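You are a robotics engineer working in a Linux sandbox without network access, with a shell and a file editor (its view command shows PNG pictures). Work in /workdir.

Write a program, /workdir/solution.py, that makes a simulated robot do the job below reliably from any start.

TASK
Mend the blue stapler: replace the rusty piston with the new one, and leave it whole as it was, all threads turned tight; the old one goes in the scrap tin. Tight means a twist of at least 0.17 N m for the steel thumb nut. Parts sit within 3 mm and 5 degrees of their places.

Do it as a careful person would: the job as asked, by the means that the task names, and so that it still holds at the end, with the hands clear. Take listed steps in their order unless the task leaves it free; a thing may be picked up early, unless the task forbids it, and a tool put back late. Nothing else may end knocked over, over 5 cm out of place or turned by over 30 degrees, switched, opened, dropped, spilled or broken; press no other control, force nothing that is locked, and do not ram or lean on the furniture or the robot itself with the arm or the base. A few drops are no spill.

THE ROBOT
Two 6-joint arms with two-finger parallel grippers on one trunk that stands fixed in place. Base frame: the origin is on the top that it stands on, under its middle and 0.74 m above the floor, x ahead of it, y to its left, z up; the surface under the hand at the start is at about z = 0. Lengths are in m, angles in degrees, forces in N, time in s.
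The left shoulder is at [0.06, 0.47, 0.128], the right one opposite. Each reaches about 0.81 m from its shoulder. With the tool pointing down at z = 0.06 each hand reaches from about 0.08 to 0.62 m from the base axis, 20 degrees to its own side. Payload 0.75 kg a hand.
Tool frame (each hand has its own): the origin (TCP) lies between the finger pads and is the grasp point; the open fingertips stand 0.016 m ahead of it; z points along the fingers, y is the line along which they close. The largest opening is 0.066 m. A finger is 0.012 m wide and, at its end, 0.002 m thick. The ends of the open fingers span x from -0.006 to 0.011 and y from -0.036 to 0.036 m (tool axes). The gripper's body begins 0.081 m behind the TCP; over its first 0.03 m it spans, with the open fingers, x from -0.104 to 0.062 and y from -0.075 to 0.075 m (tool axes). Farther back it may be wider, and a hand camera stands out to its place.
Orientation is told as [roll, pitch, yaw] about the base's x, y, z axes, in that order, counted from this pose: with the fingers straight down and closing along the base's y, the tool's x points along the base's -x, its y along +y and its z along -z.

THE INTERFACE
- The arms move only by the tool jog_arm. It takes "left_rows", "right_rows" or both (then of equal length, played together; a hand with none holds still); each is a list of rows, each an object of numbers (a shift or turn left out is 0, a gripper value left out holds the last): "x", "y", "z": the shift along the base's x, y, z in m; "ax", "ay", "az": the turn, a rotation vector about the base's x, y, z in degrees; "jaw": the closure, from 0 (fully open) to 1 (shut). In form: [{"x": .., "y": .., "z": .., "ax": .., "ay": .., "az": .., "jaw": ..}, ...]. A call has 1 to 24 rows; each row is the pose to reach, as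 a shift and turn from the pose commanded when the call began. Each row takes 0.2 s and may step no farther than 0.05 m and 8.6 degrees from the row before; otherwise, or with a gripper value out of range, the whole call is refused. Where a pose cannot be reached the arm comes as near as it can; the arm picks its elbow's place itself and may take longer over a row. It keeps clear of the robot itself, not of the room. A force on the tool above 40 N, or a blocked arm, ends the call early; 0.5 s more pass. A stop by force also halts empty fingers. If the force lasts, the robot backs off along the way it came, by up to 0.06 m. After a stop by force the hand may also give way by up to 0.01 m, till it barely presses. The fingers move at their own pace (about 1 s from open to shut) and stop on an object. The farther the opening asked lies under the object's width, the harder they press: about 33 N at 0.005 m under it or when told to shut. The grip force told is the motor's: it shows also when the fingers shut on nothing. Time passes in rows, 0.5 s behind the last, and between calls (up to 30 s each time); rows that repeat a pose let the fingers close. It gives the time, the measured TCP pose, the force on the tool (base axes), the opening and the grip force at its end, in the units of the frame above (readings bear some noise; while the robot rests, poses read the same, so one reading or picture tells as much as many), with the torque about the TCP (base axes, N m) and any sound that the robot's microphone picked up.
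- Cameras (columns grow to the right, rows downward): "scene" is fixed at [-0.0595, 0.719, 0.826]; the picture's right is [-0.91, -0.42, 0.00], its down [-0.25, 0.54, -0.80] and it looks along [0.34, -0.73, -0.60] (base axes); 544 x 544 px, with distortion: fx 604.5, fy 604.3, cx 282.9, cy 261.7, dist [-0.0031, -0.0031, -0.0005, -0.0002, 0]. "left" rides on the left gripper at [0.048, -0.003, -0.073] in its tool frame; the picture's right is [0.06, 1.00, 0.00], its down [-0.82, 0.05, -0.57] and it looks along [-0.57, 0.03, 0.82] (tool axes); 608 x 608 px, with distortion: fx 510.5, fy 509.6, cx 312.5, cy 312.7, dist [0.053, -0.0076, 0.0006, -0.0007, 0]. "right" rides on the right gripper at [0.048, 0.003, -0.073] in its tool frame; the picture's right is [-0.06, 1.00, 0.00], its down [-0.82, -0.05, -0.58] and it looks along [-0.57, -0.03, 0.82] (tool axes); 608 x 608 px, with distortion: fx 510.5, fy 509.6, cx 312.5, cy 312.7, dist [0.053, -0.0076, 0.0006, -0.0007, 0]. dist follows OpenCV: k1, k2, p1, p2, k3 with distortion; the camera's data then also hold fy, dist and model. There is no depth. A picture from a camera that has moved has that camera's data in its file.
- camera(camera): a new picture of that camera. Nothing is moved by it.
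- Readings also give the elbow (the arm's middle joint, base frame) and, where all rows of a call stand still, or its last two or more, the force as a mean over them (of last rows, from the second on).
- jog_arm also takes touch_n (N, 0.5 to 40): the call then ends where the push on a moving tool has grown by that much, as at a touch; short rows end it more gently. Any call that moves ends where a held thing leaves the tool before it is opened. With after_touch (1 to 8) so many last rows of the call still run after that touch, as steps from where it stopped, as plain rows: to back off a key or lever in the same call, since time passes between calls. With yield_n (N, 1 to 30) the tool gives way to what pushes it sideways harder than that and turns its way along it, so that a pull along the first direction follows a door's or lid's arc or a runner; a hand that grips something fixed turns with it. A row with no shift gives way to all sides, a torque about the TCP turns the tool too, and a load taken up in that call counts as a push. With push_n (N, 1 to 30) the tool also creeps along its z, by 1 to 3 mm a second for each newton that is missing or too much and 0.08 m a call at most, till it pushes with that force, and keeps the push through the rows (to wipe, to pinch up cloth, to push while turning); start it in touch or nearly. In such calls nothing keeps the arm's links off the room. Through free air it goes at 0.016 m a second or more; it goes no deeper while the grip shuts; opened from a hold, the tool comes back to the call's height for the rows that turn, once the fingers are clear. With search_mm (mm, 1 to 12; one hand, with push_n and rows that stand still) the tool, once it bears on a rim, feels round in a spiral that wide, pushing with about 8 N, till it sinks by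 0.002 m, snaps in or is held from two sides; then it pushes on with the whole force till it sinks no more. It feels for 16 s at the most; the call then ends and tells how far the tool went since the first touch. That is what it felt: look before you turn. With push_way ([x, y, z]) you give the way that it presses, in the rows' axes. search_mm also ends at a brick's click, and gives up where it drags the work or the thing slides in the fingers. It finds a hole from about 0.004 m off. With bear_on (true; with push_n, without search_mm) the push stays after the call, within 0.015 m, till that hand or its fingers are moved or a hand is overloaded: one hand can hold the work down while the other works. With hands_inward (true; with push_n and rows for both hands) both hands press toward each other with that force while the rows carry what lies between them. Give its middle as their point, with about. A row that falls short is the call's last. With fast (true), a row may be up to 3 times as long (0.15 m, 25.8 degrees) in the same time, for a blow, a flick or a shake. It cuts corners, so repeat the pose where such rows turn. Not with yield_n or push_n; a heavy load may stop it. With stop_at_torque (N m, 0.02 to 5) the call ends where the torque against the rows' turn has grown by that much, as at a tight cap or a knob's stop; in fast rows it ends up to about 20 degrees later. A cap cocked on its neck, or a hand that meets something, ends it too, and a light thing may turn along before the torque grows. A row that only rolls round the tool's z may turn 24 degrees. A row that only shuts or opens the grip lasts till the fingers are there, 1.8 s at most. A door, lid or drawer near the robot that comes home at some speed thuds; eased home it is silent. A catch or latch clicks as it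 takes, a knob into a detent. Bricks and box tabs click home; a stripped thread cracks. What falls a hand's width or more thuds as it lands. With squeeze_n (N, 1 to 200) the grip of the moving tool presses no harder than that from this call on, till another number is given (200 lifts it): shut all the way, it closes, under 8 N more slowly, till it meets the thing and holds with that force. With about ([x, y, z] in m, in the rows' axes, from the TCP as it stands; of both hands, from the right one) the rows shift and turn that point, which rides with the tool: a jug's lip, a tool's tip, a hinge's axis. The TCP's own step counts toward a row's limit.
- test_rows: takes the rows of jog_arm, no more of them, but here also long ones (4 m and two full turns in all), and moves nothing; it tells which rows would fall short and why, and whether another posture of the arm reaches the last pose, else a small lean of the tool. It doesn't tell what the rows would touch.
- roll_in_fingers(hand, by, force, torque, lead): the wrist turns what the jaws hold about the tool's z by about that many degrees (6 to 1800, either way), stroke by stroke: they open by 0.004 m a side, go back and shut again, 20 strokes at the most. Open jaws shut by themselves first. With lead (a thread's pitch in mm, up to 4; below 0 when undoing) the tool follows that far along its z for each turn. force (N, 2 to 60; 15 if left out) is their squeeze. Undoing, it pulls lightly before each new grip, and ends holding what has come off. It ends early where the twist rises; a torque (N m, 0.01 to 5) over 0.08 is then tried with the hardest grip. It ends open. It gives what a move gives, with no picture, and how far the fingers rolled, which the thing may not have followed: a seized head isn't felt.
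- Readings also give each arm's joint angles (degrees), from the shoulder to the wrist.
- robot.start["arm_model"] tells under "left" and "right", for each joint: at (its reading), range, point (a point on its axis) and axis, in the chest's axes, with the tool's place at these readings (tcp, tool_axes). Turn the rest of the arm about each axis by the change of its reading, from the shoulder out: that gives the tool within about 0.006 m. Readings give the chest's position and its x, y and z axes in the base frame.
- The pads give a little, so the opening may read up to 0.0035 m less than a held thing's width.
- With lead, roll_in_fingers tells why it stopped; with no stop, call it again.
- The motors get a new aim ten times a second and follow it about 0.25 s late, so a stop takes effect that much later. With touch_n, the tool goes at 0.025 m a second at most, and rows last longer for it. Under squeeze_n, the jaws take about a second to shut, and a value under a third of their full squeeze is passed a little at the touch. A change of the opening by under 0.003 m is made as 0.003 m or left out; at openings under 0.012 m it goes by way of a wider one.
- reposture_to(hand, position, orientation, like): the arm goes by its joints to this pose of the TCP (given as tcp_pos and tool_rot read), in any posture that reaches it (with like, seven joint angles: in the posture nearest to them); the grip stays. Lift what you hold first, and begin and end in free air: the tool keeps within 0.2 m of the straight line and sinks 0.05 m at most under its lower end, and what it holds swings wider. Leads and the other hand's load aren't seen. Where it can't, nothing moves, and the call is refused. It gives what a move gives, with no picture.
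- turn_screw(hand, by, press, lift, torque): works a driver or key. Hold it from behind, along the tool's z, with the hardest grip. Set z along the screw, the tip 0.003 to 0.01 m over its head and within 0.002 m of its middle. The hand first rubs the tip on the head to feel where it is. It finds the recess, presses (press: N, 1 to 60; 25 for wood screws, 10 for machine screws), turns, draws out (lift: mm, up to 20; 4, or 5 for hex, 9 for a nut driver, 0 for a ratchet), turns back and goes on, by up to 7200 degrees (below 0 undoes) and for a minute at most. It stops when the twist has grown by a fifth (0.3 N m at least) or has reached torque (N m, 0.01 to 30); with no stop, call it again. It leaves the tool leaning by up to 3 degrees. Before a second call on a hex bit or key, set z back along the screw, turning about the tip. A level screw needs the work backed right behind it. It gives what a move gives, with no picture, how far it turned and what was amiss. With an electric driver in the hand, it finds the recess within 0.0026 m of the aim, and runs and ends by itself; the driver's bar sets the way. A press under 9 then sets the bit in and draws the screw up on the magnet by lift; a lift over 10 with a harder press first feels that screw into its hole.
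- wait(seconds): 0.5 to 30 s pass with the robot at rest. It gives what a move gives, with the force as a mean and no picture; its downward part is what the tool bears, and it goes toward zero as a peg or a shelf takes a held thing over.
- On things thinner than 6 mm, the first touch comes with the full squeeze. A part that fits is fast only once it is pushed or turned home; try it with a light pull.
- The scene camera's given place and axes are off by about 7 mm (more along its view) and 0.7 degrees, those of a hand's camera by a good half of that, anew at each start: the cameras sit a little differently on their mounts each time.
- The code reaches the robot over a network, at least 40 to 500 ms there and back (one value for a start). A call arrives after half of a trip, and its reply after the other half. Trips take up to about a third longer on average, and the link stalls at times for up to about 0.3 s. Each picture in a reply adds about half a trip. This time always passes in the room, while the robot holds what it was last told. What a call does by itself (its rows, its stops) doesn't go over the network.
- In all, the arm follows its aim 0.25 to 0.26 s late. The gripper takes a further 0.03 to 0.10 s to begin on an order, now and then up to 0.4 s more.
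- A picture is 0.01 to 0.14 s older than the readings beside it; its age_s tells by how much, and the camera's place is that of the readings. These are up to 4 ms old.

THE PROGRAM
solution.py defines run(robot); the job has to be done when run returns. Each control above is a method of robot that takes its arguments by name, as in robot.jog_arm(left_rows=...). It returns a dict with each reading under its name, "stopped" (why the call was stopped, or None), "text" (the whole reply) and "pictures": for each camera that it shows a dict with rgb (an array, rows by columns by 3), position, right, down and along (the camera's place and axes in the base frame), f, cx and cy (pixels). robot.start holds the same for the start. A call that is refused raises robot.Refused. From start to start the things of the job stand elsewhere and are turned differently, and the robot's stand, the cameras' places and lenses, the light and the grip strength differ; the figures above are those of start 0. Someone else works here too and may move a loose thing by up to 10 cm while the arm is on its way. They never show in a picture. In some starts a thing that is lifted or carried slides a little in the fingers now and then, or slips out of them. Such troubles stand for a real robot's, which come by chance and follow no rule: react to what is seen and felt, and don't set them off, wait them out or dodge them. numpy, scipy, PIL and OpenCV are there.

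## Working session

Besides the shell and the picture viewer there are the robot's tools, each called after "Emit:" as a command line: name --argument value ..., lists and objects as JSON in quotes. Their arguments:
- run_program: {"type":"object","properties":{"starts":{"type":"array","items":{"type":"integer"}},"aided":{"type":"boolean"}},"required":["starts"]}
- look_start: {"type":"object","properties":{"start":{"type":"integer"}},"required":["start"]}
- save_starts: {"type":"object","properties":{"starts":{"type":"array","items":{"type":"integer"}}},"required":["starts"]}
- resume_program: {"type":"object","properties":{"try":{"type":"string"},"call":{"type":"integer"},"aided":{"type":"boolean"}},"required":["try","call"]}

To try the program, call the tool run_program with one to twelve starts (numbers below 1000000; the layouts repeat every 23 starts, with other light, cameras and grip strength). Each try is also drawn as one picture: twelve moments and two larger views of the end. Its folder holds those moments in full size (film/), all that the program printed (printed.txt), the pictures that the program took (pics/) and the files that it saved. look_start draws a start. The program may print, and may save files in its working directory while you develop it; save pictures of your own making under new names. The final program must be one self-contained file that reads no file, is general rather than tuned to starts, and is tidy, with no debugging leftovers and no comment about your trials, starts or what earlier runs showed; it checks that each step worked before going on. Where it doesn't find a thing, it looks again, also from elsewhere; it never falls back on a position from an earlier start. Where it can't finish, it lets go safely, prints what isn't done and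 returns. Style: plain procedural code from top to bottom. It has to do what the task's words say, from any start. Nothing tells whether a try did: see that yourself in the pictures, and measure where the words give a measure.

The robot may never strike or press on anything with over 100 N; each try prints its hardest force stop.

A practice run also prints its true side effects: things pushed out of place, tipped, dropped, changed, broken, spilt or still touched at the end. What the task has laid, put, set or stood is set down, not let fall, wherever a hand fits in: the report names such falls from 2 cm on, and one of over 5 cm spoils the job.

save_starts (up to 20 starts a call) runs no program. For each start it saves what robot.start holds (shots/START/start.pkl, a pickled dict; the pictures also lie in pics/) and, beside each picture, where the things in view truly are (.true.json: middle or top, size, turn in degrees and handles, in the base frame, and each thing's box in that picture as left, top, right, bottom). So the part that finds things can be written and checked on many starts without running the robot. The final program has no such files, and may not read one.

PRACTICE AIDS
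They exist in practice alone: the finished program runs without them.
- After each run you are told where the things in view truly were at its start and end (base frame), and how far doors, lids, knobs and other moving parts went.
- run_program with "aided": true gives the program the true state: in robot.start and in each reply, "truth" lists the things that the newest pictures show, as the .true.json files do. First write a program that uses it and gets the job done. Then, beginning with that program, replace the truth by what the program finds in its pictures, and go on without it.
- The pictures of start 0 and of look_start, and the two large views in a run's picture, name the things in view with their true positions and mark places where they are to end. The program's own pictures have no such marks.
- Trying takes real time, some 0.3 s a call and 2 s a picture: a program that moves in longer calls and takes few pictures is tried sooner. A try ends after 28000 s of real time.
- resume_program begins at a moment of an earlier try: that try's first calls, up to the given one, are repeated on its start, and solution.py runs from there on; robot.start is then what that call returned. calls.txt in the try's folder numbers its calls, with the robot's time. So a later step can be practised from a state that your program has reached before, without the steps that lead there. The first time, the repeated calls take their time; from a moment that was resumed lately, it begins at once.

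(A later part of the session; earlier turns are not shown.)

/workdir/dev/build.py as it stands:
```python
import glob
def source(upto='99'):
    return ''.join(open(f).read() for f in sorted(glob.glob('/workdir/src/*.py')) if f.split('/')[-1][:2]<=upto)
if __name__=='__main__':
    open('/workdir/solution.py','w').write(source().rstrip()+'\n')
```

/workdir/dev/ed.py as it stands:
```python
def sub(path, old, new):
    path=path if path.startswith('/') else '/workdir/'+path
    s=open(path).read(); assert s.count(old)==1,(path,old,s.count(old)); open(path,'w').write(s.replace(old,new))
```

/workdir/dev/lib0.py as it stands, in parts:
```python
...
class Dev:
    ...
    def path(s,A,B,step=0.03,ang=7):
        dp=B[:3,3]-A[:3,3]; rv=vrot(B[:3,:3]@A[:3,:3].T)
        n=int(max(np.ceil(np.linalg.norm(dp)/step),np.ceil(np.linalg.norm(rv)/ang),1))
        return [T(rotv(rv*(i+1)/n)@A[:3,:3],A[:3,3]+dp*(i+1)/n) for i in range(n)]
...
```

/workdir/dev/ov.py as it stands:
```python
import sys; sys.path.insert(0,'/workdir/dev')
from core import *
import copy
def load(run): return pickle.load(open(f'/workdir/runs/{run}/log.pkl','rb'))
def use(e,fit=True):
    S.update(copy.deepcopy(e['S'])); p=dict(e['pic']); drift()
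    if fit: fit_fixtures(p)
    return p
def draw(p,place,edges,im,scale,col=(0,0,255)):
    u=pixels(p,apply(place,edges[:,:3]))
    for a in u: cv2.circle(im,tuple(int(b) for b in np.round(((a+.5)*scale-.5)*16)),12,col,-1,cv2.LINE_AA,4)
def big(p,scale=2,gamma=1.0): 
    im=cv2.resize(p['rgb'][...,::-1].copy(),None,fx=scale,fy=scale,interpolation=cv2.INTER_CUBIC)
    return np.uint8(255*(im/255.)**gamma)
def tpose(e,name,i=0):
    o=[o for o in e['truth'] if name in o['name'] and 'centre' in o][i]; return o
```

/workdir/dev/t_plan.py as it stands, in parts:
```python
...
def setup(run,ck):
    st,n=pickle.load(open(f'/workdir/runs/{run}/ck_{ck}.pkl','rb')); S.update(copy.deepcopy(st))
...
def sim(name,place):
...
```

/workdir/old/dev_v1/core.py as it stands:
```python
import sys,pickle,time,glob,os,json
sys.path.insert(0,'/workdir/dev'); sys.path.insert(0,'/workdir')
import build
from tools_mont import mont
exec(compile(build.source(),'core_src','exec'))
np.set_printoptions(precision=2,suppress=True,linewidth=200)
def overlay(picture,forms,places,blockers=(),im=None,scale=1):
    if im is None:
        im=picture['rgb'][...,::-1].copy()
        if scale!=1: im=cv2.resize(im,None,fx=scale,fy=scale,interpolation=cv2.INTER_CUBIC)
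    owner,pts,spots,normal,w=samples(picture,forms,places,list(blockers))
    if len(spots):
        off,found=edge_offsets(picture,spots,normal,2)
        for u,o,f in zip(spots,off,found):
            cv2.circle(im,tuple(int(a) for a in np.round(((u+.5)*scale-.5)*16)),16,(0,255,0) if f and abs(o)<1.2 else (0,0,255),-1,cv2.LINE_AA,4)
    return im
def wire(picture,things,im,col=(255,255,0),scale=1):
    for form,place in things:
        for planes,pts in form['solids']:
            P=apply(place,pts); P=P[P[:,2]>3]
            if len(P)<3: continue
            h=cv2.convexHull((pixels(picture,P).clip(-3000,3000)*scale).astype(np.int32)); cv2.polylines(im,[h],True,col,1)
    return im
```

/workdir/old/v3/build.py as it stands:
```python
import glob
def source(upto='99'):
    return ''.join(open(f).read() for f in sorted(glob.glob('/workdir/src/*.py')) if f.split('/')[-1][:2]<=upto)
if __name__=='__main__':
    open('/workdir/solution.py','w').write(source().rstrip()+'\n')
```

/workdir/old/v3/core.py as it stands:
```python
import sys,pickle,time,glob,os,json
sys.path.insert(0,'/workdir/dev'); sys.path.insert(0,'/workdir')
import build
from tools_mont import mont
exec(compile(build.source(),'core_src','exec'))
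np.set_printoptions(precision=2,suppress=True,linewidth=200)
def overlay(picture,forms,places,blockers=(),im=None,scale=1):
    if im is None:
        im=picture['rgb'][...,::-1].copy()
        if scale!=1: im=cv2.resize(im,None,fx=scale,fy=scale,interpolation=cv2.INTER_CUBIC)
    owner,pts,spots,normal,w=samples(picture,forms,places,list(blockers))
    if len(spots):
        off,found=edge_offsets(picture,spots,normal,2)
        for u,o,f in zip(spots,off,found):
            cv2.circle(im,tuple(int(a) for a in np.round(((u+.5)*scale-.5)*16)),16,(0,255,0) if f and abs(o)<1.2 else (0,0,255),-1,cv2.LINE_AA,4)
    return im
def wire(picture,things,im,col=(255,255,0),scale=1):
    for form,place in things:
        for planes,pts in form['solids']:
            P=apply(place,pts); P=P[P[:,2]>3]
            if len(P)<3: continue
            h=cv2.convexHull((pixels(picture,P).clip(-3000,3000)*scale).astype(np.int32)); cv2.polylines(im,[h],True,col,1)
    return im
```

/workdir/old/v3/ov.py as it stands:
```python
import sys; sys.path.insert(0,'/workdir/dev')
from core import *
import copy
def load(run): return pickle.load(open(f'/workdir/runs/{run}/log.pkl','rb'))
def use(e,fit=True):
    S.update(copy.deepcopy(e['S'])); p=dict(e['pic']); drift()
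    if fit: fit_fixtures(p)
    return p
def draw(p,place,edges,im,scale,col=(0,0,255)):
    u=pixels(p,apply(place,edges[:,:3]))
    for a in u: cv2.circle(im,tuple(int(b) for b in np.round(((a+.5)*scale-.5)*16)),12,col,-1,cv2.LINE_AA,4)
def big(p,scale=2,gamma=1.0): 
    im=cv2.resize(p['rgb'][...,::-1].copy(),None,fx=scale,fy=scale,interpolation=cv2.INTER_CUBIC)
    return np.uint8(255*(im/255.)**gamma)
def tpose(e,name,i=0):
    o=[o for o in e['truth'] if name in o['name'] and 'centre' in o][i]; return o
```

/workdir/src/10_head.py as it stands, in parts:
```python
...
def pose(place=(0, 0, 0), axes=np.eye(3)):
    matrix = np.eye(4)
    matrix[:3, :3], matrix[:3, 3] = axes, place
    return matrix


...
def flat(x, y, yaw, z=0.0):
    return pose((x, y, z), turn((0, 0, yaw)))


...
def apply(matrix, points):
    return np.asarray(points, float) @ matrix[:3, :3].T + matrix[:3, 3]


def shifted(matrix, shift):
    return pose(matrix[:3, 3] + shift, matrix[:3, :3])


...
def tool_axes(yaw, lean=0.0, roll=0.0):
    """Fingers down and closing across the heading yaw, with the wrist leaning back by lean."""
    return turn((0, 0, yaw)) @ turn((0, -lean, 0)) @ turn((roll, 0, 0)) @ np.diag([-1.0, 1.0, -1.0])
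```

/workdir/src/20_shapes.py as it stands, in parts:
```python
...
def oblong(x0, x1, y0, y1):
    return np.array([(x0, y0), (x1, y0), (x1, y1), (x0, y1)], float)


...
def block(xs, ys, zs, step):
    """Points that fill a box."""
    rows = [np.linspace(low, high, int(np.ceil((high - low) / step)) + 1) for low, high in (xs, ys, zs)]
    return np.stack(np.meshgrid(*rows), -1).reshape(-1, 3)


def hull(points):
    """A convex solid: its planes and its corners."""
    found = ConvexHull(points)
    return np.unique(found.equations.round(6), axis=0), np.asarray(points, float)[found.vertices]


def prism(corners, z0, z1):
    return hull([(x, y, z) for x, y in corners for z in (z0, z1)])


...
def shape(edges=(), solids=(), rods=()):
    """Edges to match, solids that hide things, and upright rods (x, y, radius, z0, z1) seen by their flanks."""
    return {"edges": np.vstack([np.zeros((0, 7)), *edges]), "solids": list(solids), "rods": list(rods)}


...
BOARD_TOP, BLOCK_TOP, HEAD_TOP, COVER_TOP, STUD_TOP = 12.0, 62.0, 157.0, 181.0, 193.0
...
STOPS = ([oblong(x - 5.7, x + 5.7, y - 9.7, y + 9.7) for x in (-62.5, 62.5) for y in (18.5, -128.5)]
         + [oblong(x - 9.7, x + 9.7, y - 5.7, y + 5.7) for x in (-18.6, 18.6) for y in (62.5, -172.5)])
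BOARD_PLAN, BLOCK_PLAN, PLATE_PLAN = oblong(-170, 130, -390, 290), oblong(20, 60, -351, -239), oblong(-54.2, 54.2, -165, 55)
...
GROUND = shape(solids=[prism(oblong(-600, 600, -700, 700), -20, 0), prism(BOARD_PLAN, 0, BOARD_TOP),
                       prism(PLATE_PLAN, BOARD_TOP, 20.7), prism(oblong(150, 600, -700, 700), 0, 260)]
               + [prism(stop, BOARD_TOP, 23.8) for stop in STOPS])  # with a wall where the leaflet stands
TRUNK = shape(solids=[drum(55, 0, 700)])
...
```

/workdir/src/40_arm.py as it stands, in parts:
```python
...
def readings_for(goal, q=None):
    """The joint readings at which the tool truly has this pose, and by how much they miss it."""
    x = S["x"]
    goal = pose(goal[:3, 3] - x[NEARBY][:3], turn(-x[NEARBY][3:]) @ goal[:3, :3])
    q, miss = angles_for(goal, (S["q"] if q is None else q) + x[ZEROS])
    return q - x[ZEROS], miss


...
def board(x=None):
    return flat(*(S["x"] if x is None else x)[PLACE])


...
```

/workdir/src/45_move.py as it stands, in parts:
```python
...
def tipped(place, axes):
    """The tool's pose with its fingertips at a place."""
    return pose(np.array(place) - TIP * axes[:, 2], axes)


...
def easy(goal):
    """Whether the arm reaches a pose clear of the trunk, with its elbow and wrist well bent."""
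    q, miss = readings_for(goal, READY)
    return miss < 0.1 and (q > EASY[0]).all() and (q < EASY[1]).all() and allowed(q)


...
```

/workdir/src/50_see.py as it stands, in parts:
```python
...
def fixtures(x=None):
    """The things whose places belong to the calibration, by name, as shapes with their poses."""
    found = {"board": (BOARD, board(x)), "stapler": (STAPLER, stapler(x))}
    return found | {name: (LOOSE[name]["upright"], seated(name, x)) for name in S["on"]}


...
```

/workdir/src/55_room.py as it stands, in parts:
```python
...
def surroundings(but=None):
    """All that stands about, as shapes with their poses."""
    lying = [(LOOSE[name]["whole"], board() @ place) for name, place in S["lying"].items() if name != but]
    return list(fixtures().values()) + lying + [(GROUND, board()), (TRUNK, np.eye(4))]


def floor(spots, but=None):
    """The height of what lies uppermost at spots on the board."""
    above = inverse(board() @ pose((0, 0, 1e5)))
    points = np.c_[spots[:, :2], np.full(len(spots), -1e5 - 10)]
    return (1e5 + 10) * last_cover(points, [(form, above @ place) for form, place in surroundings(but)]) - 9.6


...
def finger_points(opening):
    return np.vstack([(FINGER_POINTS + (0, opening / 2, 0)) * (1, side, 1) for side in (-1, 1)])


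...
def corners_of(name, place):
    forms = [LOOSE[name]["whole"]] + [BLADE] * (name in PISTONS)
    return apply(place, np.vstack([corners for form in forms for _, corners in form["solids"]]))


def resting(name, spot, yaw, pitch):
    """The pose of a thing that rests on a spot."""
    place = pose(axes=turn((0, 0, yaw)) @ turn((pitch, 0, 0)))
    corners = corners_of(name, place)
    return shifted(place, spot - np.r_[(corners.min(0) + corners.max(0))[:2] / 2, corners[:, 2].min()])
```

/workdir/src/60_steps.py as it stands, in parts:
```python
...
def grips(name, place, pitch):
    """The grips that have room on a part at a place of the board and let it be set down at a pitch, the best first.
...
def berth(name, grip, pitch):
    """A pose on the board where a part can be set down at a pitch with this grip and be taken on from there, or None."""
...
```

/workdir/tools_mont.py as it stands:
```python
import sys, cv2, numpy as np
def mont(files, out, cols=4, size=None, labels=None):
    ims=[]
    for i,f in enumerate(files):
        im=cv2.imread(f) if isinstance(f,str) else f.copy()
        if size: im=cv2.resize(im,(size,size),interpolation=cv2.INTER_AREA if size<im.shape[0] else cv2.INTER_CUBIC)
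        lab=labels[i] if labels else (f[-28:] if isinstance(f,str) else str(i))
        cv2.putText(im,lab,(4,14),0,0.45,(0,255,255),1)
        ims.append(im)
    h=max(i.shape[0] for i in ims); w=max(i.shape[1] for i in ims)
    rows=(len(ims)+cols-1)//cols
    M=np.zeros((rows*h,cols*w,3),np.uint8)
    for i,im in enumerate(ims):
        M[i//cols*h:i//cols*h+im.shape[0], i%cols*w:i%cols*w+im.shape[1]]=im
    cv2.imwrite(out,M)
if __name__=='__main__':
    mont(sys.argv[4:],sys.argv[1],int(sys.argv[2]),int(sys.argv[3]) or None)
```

```bash
cd /workdir; grep -v "  T \|settled\|moved\| fit " runs/033_start101/trace.txt | cut -c1-260 | head -150
```

```text
#710 t992  > achieve take_off near nut
#710 t992   > set_in_order near nut
#710 t992   < set_in_order near nut  tips [-106.5  -60.6  224.2] lean [-3.2  7.8] w 49.6 F [0.1, -0.9, -2.4]
CHECKPOINT n710 710
#710 t992  > achieve take_off far nut
#710 t992   > set_in_order far nut
#710 t992    > search far nut 
#714 t995     finds far nut [-107.  -61.    0.] 150 2 board [-94.  -36.8  26.1] tilt 180 axis -87 base-mid [232. -71.  19.]; board [-94.3 -39.   12. ] tilt 0 axis 83 base-mid [232. -73.  19.];
#718 t1008     finds far nut [-94. -37.  19.] 24 0
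#722 t1017     finds far nut [-113.  -20.    0.] 150 2 board [-93.9 -36.8  26.1] tilt 180 axis -95 base-mid [232. -71.  19.]; board [-94.3 -38.4  12. ] tilt 0 axis 80 base-mid [232. -72.  19.];
#725 t1028     finds far nut [-113. -140.    0.] 150 4 board [-93.8 -36.8  26.1] tilt 180 axis -87 base-mid [232. -71.  19.]; board [-94.3 -40.2  12. ] tilt 0 axis 82 base-mid [232. -74.  19.];
#729 t1040     finds far nut [ -80. -105.   24.] 24 0
#733 t1050     finds far nut [ -7. -20.   0.] 150 2 board [-93.9 -37.   26.1] tilt 180 axis -52 base-mid [232. -71.  19.]; board [-93.  -37.8  12. ] tilt 0 axis 137 base-mid [233. -72.  19.];
#736 t1059     finds far nut [-220.  -20.    0.] 150 0
#739 t1069     finds far nut [  -7. -140.    0.] 150 3 board [-93.8 -36.9  26.1] tilt 180 axis -50 base-mid [232. -71.  19.]; board [-12.   39.4 193.7] tilt 26 axis 94 base-mid [315.   9. 201.];
#742 t1078     finds far nut [-12.  43. 200.] 24 0
#745 t1085     finds far nut [-220. -140.    0.] 150 6 board [-93.7 -36.7  26.1] tilt 180 axis -107 base-mid [233. -71.  19.]; board [-97.3 -43.1  24.5] tilt 90 axis 60 base-mid [233. -70.  24.];
#748 t1097     finds far nut [-113.  100.    0.] 150 12 board [-152.9  247.9   24.5] tilt 90 axis 180 base-mid [169. 214.  25.]; board [-157.5  182.9   24.5] tilt 90 axis -103 base-mid [169. 142.  25.];
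#752 t1110     finds far nut [-160.  248.   25.] 24 0
#757 t1120     finds far nut [-159.  176.   25.] 24 0
#761 t1129     finds far nut [ -7. 100.   0.] 150 0
#764 t1140     finds far nut [-220.  100.    0.] 150 6 board [-93.6 -36.7  26.1] tilt 180 axis -135 base-mid [233. -71.  19.]; board [-155.8  176.1   24.5] tilt 90 axis 43 base-mid [179. 149.  25.];
#767 t1150     finds far nut [-113. -260.    0.] 150 1 board [ -86.3 -127.1   24.5] tilt 90 axis 6 base-mid [ 247. -160.   24.];
#771 t1162     finds far nut [ -79. -126.   24.] 24 0
#775 t1171     finds far nut [100. -20.   0.] 150 0
#778 t1181     finds far nut [ 100. -140.    0.] 150 1 board [ 31.5 -70.9  62.5] tilt 90 axis -174 base-mid [ 350. -107.   63.];
#782 t1192     finds far nut [ 24. -72.  63.] 24 0
#786 t1199     finds far nut [  -7. -260.    0.] 150 6 board [ -29.6 -120.1   62.5] tilt 90 axis 0 base-mid [ 303. -155.   62.]; board [ -63.5 -264.1   48.5] tilt 90 axis 0 base-mid [ 268. -298.   49.];
#790 t1212     finds far nut [ -22. -120.   62.] 24 0
#795 t1222     finds far nut [ -56. -264.   49.] 24 0
#800 t1232     finds far nut [ -59. -241.   29.] 24 0
#805 t1242     finds far nut [ -58. -262.   29.] 24 0
#809 t1252     finds far nut [-220. -260.    0.] 150 0
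#812 t1265     finds far nut [100. 100.   0.] 150 0
#815 t1276     finds far nut [-113.  220.    0.] 150 7 board [-152.9  251.    24.5] tilt 90 axis 174 base-mid [168. 218.  24.]; board [-167.1  250.6   24.5] tilt 90 axis 5 base-mid [169. 218.  25.];
#819 t1288     finds far nut [-151.  194.   25.] 24 0
#823 t1300     finds far nut [ 100. -260.    0.] 150 0
#826 t1311     finds far nut [ -7. 220.   0.] 150 0
#829 t1323     finds far nut [-220.  220.    0.] 150 3 board [-158.2  235.6   24.5] tilt 90 axis 162 base-mid [163. 205.  25.]; board [-142.3  181.8   24.5] tilt 90 axis -167 base-mid [178. 146.  24.];
#832 t1336     finds far nut [-113. -380.    0.] 150 0
#835 t1347     finds far nut [  -7. -380.    0.] 150 7 board [ -46.8 -284.9   28.5] tilt 90 axis 180 base-mid [ 270. -319.   28.]; board [ -49.7 -251.8   28.5] tilt 90 axis -171 base-mid [ 268. -287.   28.];
#839 t1360     finds far nut [ -54. -285.   28.] 24 0
#841 t1366     finds far nut [-220. -380.    0.] 150 0
#845 t1376     finds far nut [100. 220.   0.] 150 0
#848 t1388     finds far nut [ 100. -380.    0.] 150 0
#851 t1400     finds far nut [-107.  -61.    0.] 150 4 board [-93.8 -36.7  26.1] tilt 180 axis -118 base-mid [232. -71.  19.]; board [-87.2 -35.   24.5] tilt 90 axis -150 base-mid [232. -73.  24.];
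#855 t1413     finds far nut [-94. -37.  19.] 24 1 board [-93.6 -36.8  26. ] tilt 180 axis 136 base-mid [233. -71.  19.];
#855 t1413    < search far nut   tips [-121.7  -47.5   90.4] lean [0.3 1.3] w 65.9 F [0.7, 0.6, 1.8]
#855 t1413    > odd_grip far nut
#855 t1413   Giving up: the far nut lies where the hand cannot take it.
CHECKPOINT n855 855
#855 t1413  > achieve take_off cover
#855 t1413   > set_in_order cover
#855 t1413   < set_in_order cover  tips [-121.7  -47.5   90.4] lean [0.3 1.3] w 65.9 F [0.7, 0.6, 1.8]
CHECKPOINT n855 855
#855 t1413  > achieve take_off valve
#855 t1413   > set_in_order valve
#855 t1413    > search valve 
#859 t1427     finds valve [-122.  -48.    0.] 150 1 board [ -68.2 -126.4   31. ] tilt 90 axis -179 base-mid [ 248. -161.   31.];
#863 t1440     finds valve [ -76. -127.   31.] 24 0
#867 t1449     finds valve [-113.  -20.    0.] 150 0
      T
#870 t1460     finds valve [-113. -140.    0.] 150 4 board [-115.7 -178.    12. ] tilt 0 axis 87 base-mid [ 209. -212.   21.]; board [-160.8 -252.9   31. ] tilt 90 axis 1 base-mid [ 173. -286.   31.];
#874 t1474     finds valve [-116. -178.   20.] 24 1 board [-115.7 -177.7   11.8] tilt 0 axis 63 base-mid [ 209. -211.   21.];
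#874 t1474    < search valve   tips [-130.1 -214.3  110.4] lean [0.6 1.5] w 65.9 F [0.4, 0.1, 1.4]
#874 t1474   < set_in_order valve  tips [-130.1 -214.3  110.4] lean [0.6 1.5] w 65.9 F [0.4, 0.1, 1.4]
CHECKPOINT n874 874
#874 t1474  > achieve take_off old piston
#874 t1474   > set_in_order old piston
#874 t1474    > search old piston 
#878 t1483     finds old piston [-130. -215.    0.] 150 5 board [-80.8 -59.7  43.6] tilt 108 axis -86 base-mid [ 248. -134.   28.]; board [  -8.4 -255.3   47.5] tilt 108 axis -178 base-mid [ 275. -291.   32.];
#882 t1495     finds old piston [ -77. -111.   27.] 24 1 board [-80.5 -59.   43.5] tilt 108 axis -87 base-mid [ 248. -133.   28.];
#882 t1495    < search old piston   tips [-109.  -179.5  176.1] lean [0.6 1.6] w 65.9 F [-0.2, -0.6, 1.5]
#882 t1495    > odd_grip old piston
#882 t1495   Giving up: the old piston lies where the hand cannot take it.
CHECKPOINT n882 882
#882 t1495  > achieve put_on new piston
#882 t1495   > set_in_order new piston
#882 t1495    > search new piston 
#886 t1504     finds new piston [-109. -180.    0.] 150 0
#889 t1514     finds new piston [-113. -140.    0.] 150 0
#892 t1525     finds new piston [-113. -260.    0.] 150 0
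#895 t1536     finds new piston [  -7. -140.    0.] 150 0
#898 t1547     finds new piston [-220. -140.    0.] 150 0
#901 t1558     finds new piston [  -7. -260.    0.] 150 0
#904 t1569     finds new piston [-220. -260.    0.] 150 0
#907 t1580     finds new piston [-113.  -20.    0.] 150 0
#910 t1591     finds new piston [ -7. -20.   0.] 150 2 board [ -77.5 -138.1   49.1] tilt 108 axis 97 base-mid [ 243. -132.   34.]; board [ -75.9 -139.5   57.2] tilt 108 axis 97 base-mid [ 245. -133.   42.];
#914 t1601     finds new piston [-84. -87.  32.] 24 0
#918 t1608     finds new piston [-220.  -20.    0.] 150 0
#921 t1619     finds new piston [-113. -380.    0.] 150 3 board [-142.1 -350.2   31.5] tilt 108 axis -92 base-mid [ 180. -424.   16.]; board [ -15.2 -248.2   47.5] tilt 108 axis 163 base-mid [ 271. -270.   32.];
#925 t1628     finds new piston [-144. -402.   15.] 24 0
#930 t1637     finds new piston [ -65. -233.   31.] 24 0
#934 t1644     finds new piston [ 100. -140.    0.] 150 0
#937 t1652     finds new piston [ 100. -260.    0.] 150 0
#940 t1658     finds new piston [  -7. -380.    0.] 150 1 board [-184.6 -270.6   67.6] tilt 108 axis 2 base-mid [ 180. -303.   52.];
#944 t1668     finds new piston [-133. -269.   51.] 24 0
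#946 t1672     finds new piston [-220. -380.    0.] 150 0
#950 t1681     finds new piston [100. -20.   0.] 150 0
#953 t1690     finds new piston [-113.  100.    0.] 150 4 board [-165.   130.2   43.6] tilt 108 axis 78 base-mid [172. 136.  28.]; board [-157.7  123.7   43.5] tilt 108 axis 90 base-mid [170. 131.  28.];
#955 t1696     finds new piston [-154.  181.   27.] 24 1 board [-164.6  130.4   43.6] tilt 108 axis 78 base-mid [173. 137.  28.];
#955 t1696    < search new piston   tips [-123.1  -10.5  249.5] lean [0.4 1.3] w 65.9 F [-0.6, -0.2, -0.7]
#955 t1696    > odd_grip new piston
#955 t1696   Giving up: the new piston lies where the hand cannot take it.
CHECKPOINT n955 955
#955 t1696  > achieve put_on valve
#955 t1696   > set_in_order valve
#955 t1696   < set_in_order valve  tips [-123.1  -10.5  249.5] lean [0.4 1.3] w 65.9 F [-0.6, -0.2, -0.7]
#955 t1696   > come_to valve 
#959 t1731    still valve True [-0.1 -0.1 -0.2 -0.1  0.   0. ] 1.00/81 board [-115.8 -177.8   11.6] tilt 0 axis 72 base-mid [ 209. -211.   21.]
#962 t1734    still valve True [-0.   0.3 -0.2 -0.1  0.1 -0. ] 0.81/100 board [-115.9 -177.6   11.3] tilt 0 axis 63 base-mid [ 209. -211.   21.]
#970 t1743   < come_to valve   tips [-115.2 -174.5   21.8] lean [-0.2 -0.3] w 50.0 F [-0.4, 1.5, -0.6]
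#970 t1743   > lift valve
#971 t1744    shut valve 20  tips [-115.7 -175.7   21.5] lean [-0.3 -0.4] w 36.7 F [-0.7, -1.8, 0.2]
#974 t1747    held valve [-0.  -0.4 -0.1 -0.5  0.1 -0. ] 0.84/89 foot [-115.9 -177.7   34. ] tilt [0.6 0.3] yaw -0.1 w 36.7 F [-0.1, -0.2, -3.0]
#974 t1747   < lift valve  foot [-115.9 -177.7   34. ] tilt [0.6 0.3] yaw -0.1 w 36.7 F [-0.1, -0.2, -3.0]
#974 t1747   > put_in valve
#979 t1754    held valve [-0.   0.   0.  -0.1  0.2  0. ] 0.84/89 foot [ -2.7  -1.  184.4] tilt [0.6 0.9] yaw 0.0 w 36.7 F [6.3, 7.8, 2.9]
#982 t1756    held valve [-0.   0.   0.1  0.  -0.1  0. ] 0.82/89 foot [ -1.    0.4 176.2] tilt [0.3 0.3] yaw 0.0 w 36.7 F [5.0, 6.6, 2.1]
#986 t1760    > sink 
#988 t1764    < sink  True foot [ -0.3   0.4 150.2] tilt [-0.1 -0.3] yaw 0.1 w 36.7 F [3.3, 4.4, 6.2]
#988 t1764    > release valve
#990 t1766    < release valve  tips [ -1.4   1.5 183.5] lean [0.3 0.1] w 49.8 F [-3.4, -6.3, -3.0]
#992 t1767    in_seat valve True tips [ -1.3   1.8 183.5] lean [0.2 0.2] w 49.8 F [-3.0, -4.6, -1.2]
#992 t1767   < put_in valve  tips [ -1.3   1.8 183.5] lean [0.2 0.2] w 49.8 F [-3.0, -4.6, -1.2]
CHECKPOINT n992 992
```

View /workdir/runs/033_start101/film.png

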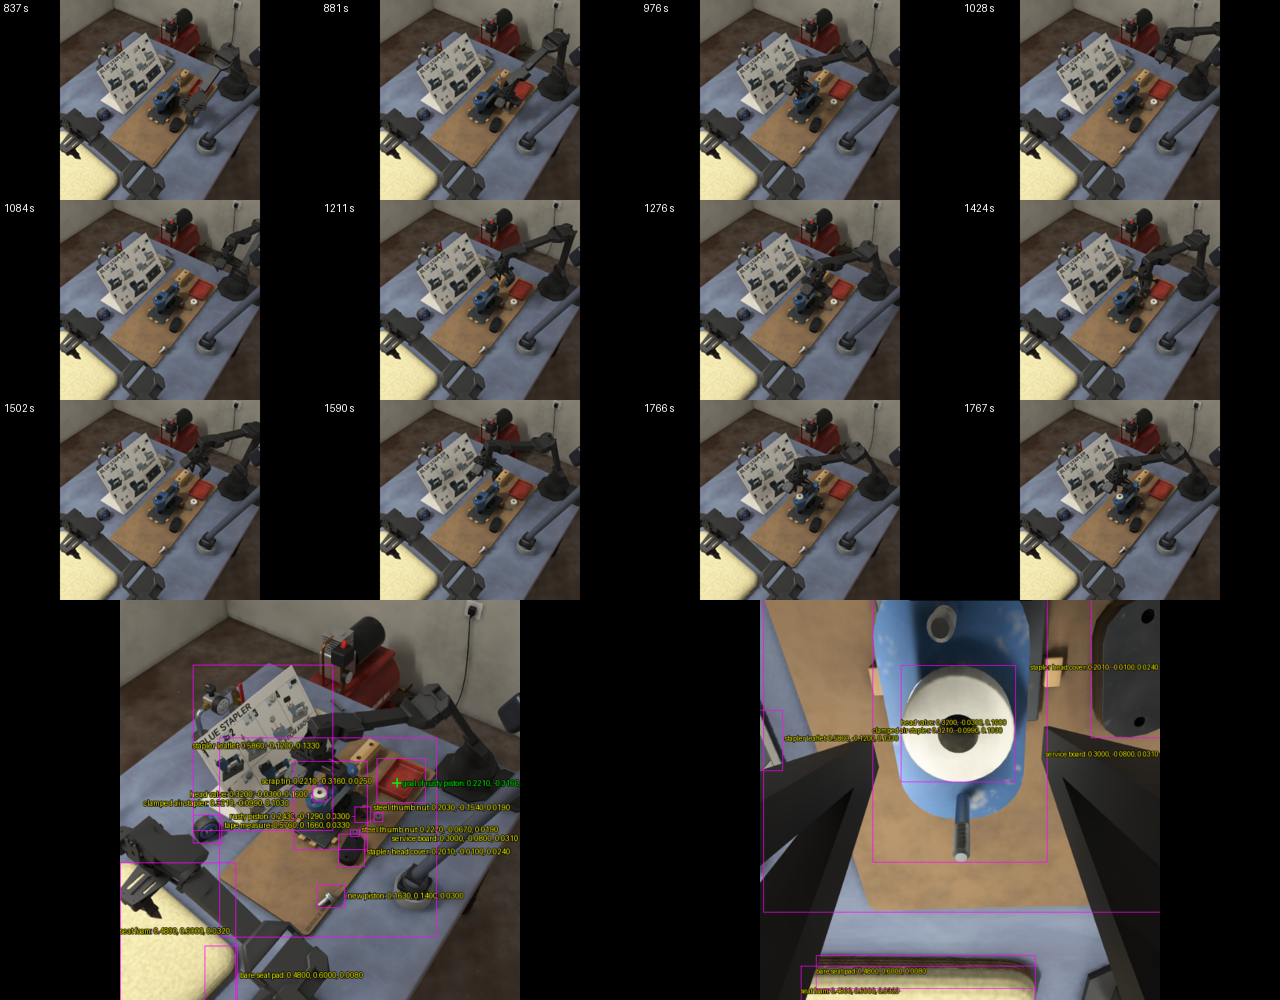

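```bash
cd /workdir; cat dev/t_plan.py; cat > tmp/c.py <<'E'
import sys; sys.path.insert(0,'/workdir/dev')
from core import *
import core, collections
st,n=pickle.load(open('runs/033_start101/ck_n855.pkl','rb')); S.update(st)
name='far nut'; place=S['lying'][name]; print(place.round(1))
for pitch in (0,90,180):
    t=time.time(); g=list(grips(name,place,pitch)); print(pitch,len(g),time.time()-t)
    for grip,spin in g[:6]:
        tool=place@flat(0,0,spin)@grip
        print('  z',tool[:3,2].round(2),'x',tool[:3,0].round(2),'berth',berth(name,grip,pitch) is not None)
E
python3 tmp/c.py; ls runs/032_start116/pics | wc -l; ls runs/032_start116/pics | head -3
```

```text
from ov import *
import core
def setup(run,ck):
    st,n=pickle.load(open(f'/workdir/runs/{run}/ck_{ck}.pkl','rb')); S.update(copy.deepcopy(st))
def desc(tool):
    q=readings_for(tool,READY)[0]; return 'slant %2.0f%s q %s'%(180-tilt(tool),'+' if tool[2,0]<0 else '-',q[3:].round().astype(int))
def sim(name,place):
    S['lying'][name]=place; t=time.time(); out=[]
    for k in range(5):
        if in_order(name,S['lying'][name]): out.append('OK'); break
        try: g=odd_grip(name)
        except Unfinished: out.append('NO GRIP'); break
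        tool=where(name)@g; S['in hand']=inverse(g); del S['lying'][name]; S['held']=name
        p=next((p for p in (berth(name,g,k) for k in PITCHES[name]) if p is not None),None)
        if p is None: out.append(desc(tool)+' NO BERTH'); S['held']=None; break
        out.append(desc(tool)+' > %s %.0f '%(p[:2,3].round().astype(int),tilt(p))+desc(holding(board()@p))); S['held']=None
        S['lying'][name]=p if tilt(p)>1 or name in('cover','new piston') else pose(p[:3,3])
    else: out.append('LOOP')
    return out,time.time()-t
if __name__=='__main__':
    rng=np.random.default_rng(int(sys.argv[1]))
    for k in range(int(sys.argv[2])):
        run=['026_start101','026_start105'][k%2]; setup(run,'s3')
        name=rng.choice(sys.argv[3].split(',') if len(sys.argv)>3 else ['near nut','far nut','valve','cover','old piston','new piston'])
        if name in S['on']: S['on'].remove(name)
        S['lying'].pop(name,None)
        while True:
            spot=np.array([rng.uniform(-210,-65),rng.uniform(-250,120),0]); spot[2]=floor(spot[None])[0]
            pitch=rng.choice(LOOSE[name]['rests']); yaw=rng.uniform(-180,180) if pitch%180 or name=='cover' else 0
            p=resting(name,spot,yaw,pitch); c=corners_of(name,p)
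            if np.ptp(floor(block(*zip(c.min(0)[:2],c.max(0)[:2]),(0,0),3)))<1: break
        out,t=sim(name,p); print(run[-3:],name,spot.round().astype(int),'yaw %.0f pitch %d'%(yaw,pitch),'%.0fs'%t,' | '.join(out),flush=True)
[[  1.    0.   -0.  -93.6]
 [  0.   -1.    0.  -36.8]
 [ -0.   -0.   -1.   26. ]
 [  0.    0.    0.    1. ]]
0 0 0.026026010513305664
90 0 0.8625843524932861
180 0 2.2039735317230225
240
000_left.json
000_left.png
000_right.json
```

```bash
cd /workdir; cat > tmp/c.py <<'E'
import sys; sys.path.insert(0,'/workdir/dev')
from core import *
import core, collections
st,n=pickle.load(open('runs/033_start101/ck_n855.pkl','rb')); S.update(st)
name='far nut'; place=board()@S['lying'][name]
things=surroundings(name); names=list(fixtures())+[n for n in S['lying'] if n!=name]+['ground','trunk']
for yaw in range(-180,180,30):
  for lean in (-20,-10,0,10,20):
    tool=tipped(apply(place,(0,0,9)),board()[:3,:3]@tool_axes(yaw,lean))@pose((-3,0,4.5))
    f=[(gap(apply(shifted(tool,sh),finger_points(34)),[t]),n) for t,n in zip(things,names) for sh in [r*UP-b*tool[:3,2] for b in (0,35) for r in (0,25,60,110)]]
    b=[(gap(apply(shifted(tool,sh),BODY_POINTS),[t]),n) for t,n in zip(things,names) for sh in [r*UP-b*tool[:3,2] for b in (0,35) for r in (0,25,60,110)]]
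    print(yaw,lean,easy(tool),readings_for(tool,READY)[0].round(),'%.1f %s'%min(f),'%.1f %s'%min(b))
E
python3 tmp/c.py; python3 - <<'E'
import json,glob
for f in sorted(glob.glob('/workdir/runs/032_start116/pics/*_right.json')):
    j=json.load(open(f)); print(f[-14:-11],[round(1000*x) for x in j['position']],end='; ')
E
```

```text
-180 -20 True [ 76.  21. 103. -21.  54. -84.] -11.4 cover 25.8 trunk
-180 -10 True [ 71.  22. 100.  -8.  56. -97.] -10.2 cover 17.3 stapler
-180 0 True [  66.   23.   97.    4.   61. -108.] -9.7 cover 4.5 stapler
-180 10 True [  62.   26.   92.   13.   67. -117.] -8.9 cover -10.9 stapler
-180 20 True [  58.   30.   88.   22.   74. -123.] -7.5 cover -18.4 stapler
-150 -20 True [  73.   16.  112.  -18.   40. -116.] -7.9 cover 26.1 stapler
-150 -10 True [  69.   19.  105.   -5.   50. -130.] -8.0 cover 12.5 stapler
-150 0 True [  66.   23.   97.    4.   61. -138.] -8.2 cover -0.4 stapler
-150 10 True [  63.   28.   89.   10.   72. -143.] -8.1 cover -14.6 stapler
-150 20 True [  61.   34.   80.   14.   84. -146.] -13.2 stapler -21.3 stapler
-120 -20 False [  67.   13.  116.   -2.   32. -163.] -5.2 cover 2.8 stapler
-120 -10 False [  67.   18.  107.    2.   46. -166.] -6.5 cover -5.0 stapler
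-120 0 False [  66.   23.   97.    4.   60. -168.] -7.6 cover -12.4 stapler
-120 10 False [  65.   29.   87.    5.   74. -169.] -8.5 cover -16.5 stapler
-120 20 False [ 65.  37.  76.   6.  88. 190.] -12.3 stapler -23.5 stapler
-90 -20 True [ 61.  14. 114.  20.  35. 145.] -0.9 ground -6.0 stapler
-90 -10 True [ 64.  18. 106.  10.  48. 156.] -0.3 ground -7.5 stapler
-90 0 False [ 66.  23.  97.   4.  61. 162.] 0.0 cover -7.5 stapler
-90 10 False [ 67.  29.  87.  -0.  73. 165.] -2.8 cover -7.5 stapler
-90 20 False [ 69.  36.  77.  -3.  86. 166.] -5.2 cover -7.5 stapler
-60 -20 True [ 57.  19. 108.  28.  47. 107.] -16.7 stapler -18.3 stapler
-60 -10 True [ 61.  20. 102.  14.  53. 121.] -8.1 stapler -16.7 stapler
-60 0 True [ 66.  23.  97.   4.  61. 131.] 0.5 ground -10.4 stapler
-60 10 True [ 69.  27.  90.  -4.  70. 138.] -0.3 ground -7.8 stapler
-60 20 True [ 73.  32.  84. -11.  79. 143.] -1.1 ground -0.1 stapler
-30 -20 True [56. 24. 98. 27. 62. 80.] -17.9 stapler -22.0 stapler
-30 -10 True [61. 23. 97. 15. 60. 90.] -11.0 stapler -17.9 stapler
-30 0 True [ 65.  24.  96.   4.  61. 101.] -0.9 cover -8.0 stapler
-30 10 True [ 70.  25.  95.  -7.  63. 111.] -3.8 cover 5.7 stapler
-30 20 True [ 75.  27.  93. -17.  68. 120.] -6.0 cover 7.1 stapler
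0 -20 True [57. 31. 87. 21. 74. 56.] -7.4 stapler -16.0 stapler
0 -10 True [61. 27. 92. 13. 67. 63.] -8.0 cover -16.7 stapler
0 0 True [66. 24. 96.  4. 61. 71.] -9.1 cover -11.0 stapler
0 10 True [ 70.  22. 100.  -8.  56.  82.] -9.7 cover -6.0 stapler
0 20 True [ 75.  21. 103. -21.  54.  95.] -10.7 cover 3.6 stapler
30 -20 True [61. 36. 78. 14. 84. 34.] -17.8 stapler -24.0 stapler
30 -10 True [63. 29. 87. 10. 73. 36.] -8.0 cover -22.8 stapler
30 0 True [66. 24. 95.  4. 61. 41.] -8.1 cover -11.0 stapler
30 10 True [ 69.  20. 103.  -5.  50.  50.] -8.1 cover -7.3 stapler
30 20 True [ 72.  16. 110. -18.  41.  63.] -8.0 cover -0.8 stapler
60 -20 True [65. 38. 74.  6. 89. 10.] -21.9 stapler -21.0 stapler
60 -10 True [65. 31. 85.  5. 75. 11.] -11.0 stapler -16.7 stapler
60 0 True [66. 24. 95.  4. 61. 12.] -8.5 cover -10.4 stapler
60 10 True [ 66.  19. 105.   2.  47.  13.] -7.4 cover -3.0 stapler
60 20 True [ 67.  14. 114.  -2.  33.  17.] -6.0 cover 4.7 stapler
90 -20 True [ 69.  37.  76.  -3.  87. -13.] -7.4 cover -7.5 stapler
90 -10 True [ 68.  30.  86.  -0.  74. -15.] -4.2 cover -7.5 stapler
90 0 True [ 66.  24.  95.   4.  61. -18.] -1.5 cover -7.5 stapler
90 10 True [ 64.  19. 104.   9.  48. -24.] -0.3 ground -7.5 stapler
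90 20 True [ 62.  15. 113.  19.  36. -34.] -1.1 ground -4.5 stapler
120 -20 True [ 73.  33.  83. -11.  80. -37.] -0.9 ground -1.3 stapler
120 -10 True [ 70.  28.  89.  -4.  70. -41.] -0.3 ground -8.5 stapler
120 0 True [ 66.  24.  96.   4.  61. -48.] 0.5 ground -12.4 stapler
120 10 True [ 62.  21. 102.  14.  53. -58.] -2.7 stapler -16.5 stapler
120 20 True [ 58.  19. 107.  28.  48. -72.] -11.5 stapler -19.4 stapler
150 -20 True [ 75.  27.  93. -17.  68. -59.] -7.4 cover 20.1 stapler
150 -10 True [ 71.  25.  95.  -7.  64. -68.] -4.2 cover 6.5 stapler
150 0 True [ 66.  24.  96.   4.  61. -78.] -1.5 cover -6.3 stapler
150 10 True [ 61.  23.  97.  15.  60. -89.] -3.9 stapler -19.7 stapler
150 20 True [ 57.  24.  98.  27.  62. -99.] -13.2 stapler -21.8 stapler
000 [243, -299, 425]; 003 [243, -299, 425]; 007 [232, -158, 372]; 011 [265, -154, 331]; 014 [318, -128, 306]; 018 [254, -77, 323]; 022 [285, -485, 335]; 026 [160, -457, 322]; 030 [286, -482, 334]; 034 [306, -406, 322]; 039 [293, -104, 303]; 043 [293, -102, 276]; 050 [338, -18, 276]; 058 [337, -18, 277]; 066 [337, -17, 278]; 076 [337, -17, 278]; 085 [337, -19, 279]; 093 [338, -18, 280]; 100 [338, -18, 280]; 108 [293, -101, 283]; 112 [293, -100, 298]; 118 [201, -198, 128]; 124 [200, -198, 134]; 129 [287, -44, 297]; 133 [288, -42, 279]; 148 [329, 43, 282]; 160 [330, 42, 278]; 168 [329, 42, 282]; 175 [330, 43, 277]; 185 [329, 42, 282]; 191 [329, 41, 288]; 200 [330, 41, 284]; 207 [291, -44, 278]; 213 [290, -42, 296]; 218 [199, -157, 130]; 223 [200, -157, 130]; 229 [313, -77, 305]; 232 [315, -75, 253]; 245 [314, -80, 317]; 248 [316, -76, 303]; 251 [317, -74, 256]; 258 [316, -78, 305]; 263 [200, -57, 134]; 268 [199, -56, 138]; 274 [318, -77, 306]; 277 [317, -76, 252]; 282 [316, -77, 289]; 288 [201, -251, 135]; 293 [198, -253,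 143]; 298 [317, -80, 297]; 301 [316, -80, 251]; 306 [314, -83, 331]; 311 [224, -312, 248]; 324 [208, -431, 337]; 328 [175, -405, 265]; 334 [354, -376, 197]; 337 [355, -364, 166]; 345 [354, -363, 216]; 350 [320, -101, 303]; 354 [319, -103, 274]; 365 [318, -106, 255]; 370 [200, -251, 152]; 374 [200, -248, 116]; 380 [201, -249, 134]; 385 [317, -74, 285]; 388 [317, -75, 278]; 395 [316, -77, 274]; 400 [200, -54, 147]; 403 [200, -54, 112]; 408 [200, -56, 125]; 412 [315, -74, 305]; 415 [315, -74, 301]; 425 [316, -76, 284]; 430 [200, -159, 141]; 433 [200, -152, 107]; 439 [200, -156, 122]; 444 [290, -42, 297]; 447 [290, -40, 290]; 453 [288, -43, 297]; 456 [288, -44, 296]; 459 [291, -42, 272]; 465 [349, 29, 293]; 473 [350, 31, 282]; 481 [350, 30, 287]; 490 [350, 28, 288]; 497 [350, 29, 286]; 506 [350, 30, 277]; 514 [350, 30, 280]; 521 [303, -47, 270]; 537 [304, -50, 274]; 546 [288, -46, 299]; 551 [200, -195, 148]; 554 [201, -194, 111]; 561 [200, -196, 127]; 568 [186, -307, 335]; 572 [96, -211, 164]; 577 [89, -164, 131]; 580 [89, -163, 95]; 584 [89, -164, 115]; 590 [199, -195, 127]; 595 [198, -197, 134]; 598 [199, -197, 144]; 601 [199, -196, 109]; 605 [199, -198, 128]; 610 [291, -101, 299]; 613 [293, -102, 291]; 621 [291, -102, 303]; 624 [291, -103, 303]; 628 [290, -102, 279]; 635 [357, -36, 283]; 642 [356, -34, 281]; 648 [356, -34, 279]; 655 [356, -34, 276]; 662 [356, -34, 278]; 668 [357, -34, 277]; 675 [357, -34, 275]; 682 [306, -110, 274]; 693 [291, -104, 306]; 
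```

```bash
cd /workdir; python3 - <<'E'
import json,glob,numpy as np
for s in range(23):
    f=glob.glob(f'shots/{s}/pics/*scene*.true.json')[0]
    T=json.load(open(f)); T=T if isinstance(T,list) else T.get('things',T)
    cov=[o for o in T if 'cover' in o['name']][0]; c=np.array(cov['centre'])
    out=[]
    for o in T:
        if 'centre' in o:
            p=1000*(np.array(o['centre'])-c*(1,1,0))
            if -330<p[0]<330 and -520<p[1]<420 and not any(k in o['name'] for k in ('nut','cover','piston','tin','air stapler','board','strip')):
                out.append('%s %s s%s y%s'%(o['name'][-7:],p.round().astype(int).tolist(),(1000*np.array(o.get('size',[0]))).round().astype(int).tolist(),o.get('yaw')))
    print(s,c[:2],'; '.join(out))
E
```

```text
0 [ 0.32 -0.03] pliers [251, 335, 8] s[173, 40, 16] y-2.0
1 [ 0.32 -0.03] leaflet [258, -63, 133] s[420, 193, 265] y-87.0
2 [ 0.32 -0.03] leaflet [269, -83, 133] s[420, 193, 265] y-89.0
3 [ 0.32 -0.03] leaflet [297, -69, 133] s[420, 193, 265] y-94.0
4 [ 0.32 -0.03] leaflet [273, -59, 133] s[420, 193, 265] y-92.0; ple box [260, -348, 14] s[90, 130, 28] y-97.0
5 [ 0.32 -0.03] ple box [229, -338, 14] s[90, 130, 28] y-87.0; leaflet [268, -53, 133] s[420, 193, 265] y-93.0
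6 [ 0.32 -0.03] leaflet [275, -66, 133] s[420, 193, 265] y-94.0; ple box [222, -354, 14] s[90, 130, 28] y-97.0
7 [ 0.32 -0.03] pliers [184, 343, 8] s[173, 40, 16] y2.0; leaflet [271, -49, 133] s[420, 193, 265] y-86.0; ple box [251, -343, 14] s[90, 130, 28] y-80.0
8 [ 0.32 -0.03] leaflet [256, -65, 133] s[420, 193, 265] y-86.0; ple box [237, -355, 14] s[90, 130, 28] y-84.0
9 [ 0.32 -0.03] leaflet [266, -90, 133] s[420, 193, 265] y-90.0
10 [ 0.32 -0.03] 
11 [ 0.32 -0.03] leaflet [262, -46, 133] s[420, 193, 265] y-87.0
12 [ 0.32 -0.03] leaflet [266, -65, 133] s[420, 193, 265] y-95.0
13 [ 0.37 -0.03] 
14 [ 0.32 -0.03] 
15 [ 0.32 -0.03] leaflet [284, -47, 133] s[420, 193, 265] y-94.0
16 [ 0.32 -0.03] leaflet [248, -50, 133] s[420, 193, 265] y-91.0
17 [ 0.37 -0.03] 
18 [ 0.32 -0.03] ple box [242, -344, 14] s[90, 130, 28] y-98.0
19 [ 0.32 -0.03] ple box [215, -358, 14] s[90, 130, 28] y-93.0
20 [ 0.32 -0.03] leaflet [253, -80, 133] s[420, 193, 265] y-90.0
21 [ 0.32 -0.03] ple box [249, -346, 14] s[90, 130, 28] y-87.0
22 [ 0.32 -0.03] leaflet [248, -64, 133] s[420, 193, 265] y-91.0; ple box [239, -343, 14] s[90, 130, 28] y-89.0
```

```bash
cd /workdir; cat > tmp/e.py <<'E'
import sys; sys.path.insert(0,'dev')
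from ed import sub
sub('src/20_shapes.py','''                       prism(PLATE_PLAN, BOARD_TOP, 20.7), prism(oblong(150, 600, -700, 700), 0, 260)]
               + [prism(stop, BOARD_TOP, 23.8) for stop in STOPS])  # with a wall where the leaflet stands''',
'''                       prism(PLATE_PLAN, BOARD_TOP, 20.7)] + [prism(stop, BOARD_TOP, 23.8) for stop in STOPS])
LEAFLET = shape(solids=[hull([(x, y, z) for x, z in ((140, 0), (230, 270), (600, 270), (600, 0)) for y in (-700, 700)])])''')
sub('src/55_room.py','[(GROUND, board()), (TRUNK, np.eye(4))]','[(GROUND, board()), (LEAFLET, board()), (TRUNK, np.eye(4))]')
E
python3 tmp/e.py; cat > dev/t_map.py <<'E'
from t_plan import *
name,pitch,run=sys.argv[1],int(sys.argv[2]),sys.argv[3]
xs=[-200,-160,-130,-100,-85,-70,-40,40,70,85,100,120]; ys=range(120,-260,-40)
rng=np.random.default_rng(0)
print(name,pitch,run); print('     ',*['%4d'%x for x in xs]); t0=time.time()
for y in ys:
    row=[]
    for x in xs:
        setup(run,'s1' if 'nut' in name else 's3')
        S['lying'].pop(name,None)
        if name in S['on']: S['on'].remove(name)
        spot=np.array([x,y,0.]); spot[2]=floor(spot[None])[0]
        p=resting(name,spot,rng.uniform(-180,180) if pitch%180 else 0,pitch); c=corners_of(name,p)
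        if np.ptp(floor(block(*zip(c.min(0)[:2],c.max(0)[:2]),(0,0),3)))>1: row.append('   .'); continue
        out,t=sim(name,p)
        row.append('%4s'%(len(out)-1 if out[-1]=='OK' else 'NG%d'%(len(out)-1) if 'GRIP' in out[-1] else 'NB' if 'BERTH' in out[-1] else 'LOOP'))
    print('%5d'%y,*row,flush=True)
print(time.time()-t0)
E
cd dev; (timeout 560 python3 t_map.py 'near nut' 0 026_start101 > ../tmp/m0.txt 2>&1 &) ; timeout 560 python3 t_map.py 'near nut' 90 026_start101; cat ../tmp/m0.txt
```

```text
near nut 90 026_start101
      -200 -160 -130 -100  -85  -70  -40   40   70   85  100  120
  120    1    2    2    2    2    2    2    3  NG0  NG0  NG0    .
   80    2    .    2    2    2    2    1  NG0  NG0  NG0  NG0    .
   40    1    .    2    2    2    .    2  NG0    .  NG0  NG0    .
    0    2    .    2    1    2    .    .  NG0    .  NG0  NG0    .
  -40    2    .    2    2    2    2    .  NG0  NG0  NG0  NG0    .
  -80    2    .    .    .    1    2  NG0  NG0  NG0  NG0  NG0    .
 -120    2    .    2    1    2    .    .  NG0    .  NG0  NG0  NG0
 -160    2    2    2    2    1    2    .    .  NG0  NG0  NG0    .
 -200    2    .  NG0  NG0    2  NG0  NG0  NG0    2  NG0  NG0    .
 -240    1    2    .    2  NG0  NG0    .    .    .  NG0  NG0    .
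144.3763725757599
near nut 0 026_start101
      -200 -160 -130 -100  -85  -70  -40   40   70   85  100  120
  120    0    .    0    0    0    1    1  NG0  NG0  NG0  NG0    .
   80    1    .    0    1    1    1    .    .  NG0  NG0  NG0    .
   40    1    .    0    1    1    .    1  NG0    .  NG0  NG0    .
    0    1    .    0    1    1    .    .  NG0    .  NG0  NG0    .
  -40    0    .    0    1    1    1    .  NG0  NG0  NG0  NG0    .
  -80    0    .    .    .    1    1    .    1    1  NG0  NG0    .
 -120    0    .    0    1    1    .    .    1    .    1  NG0    .
 -160    0    .    0    1    1    1    .    .    1    1  NG0    .
```

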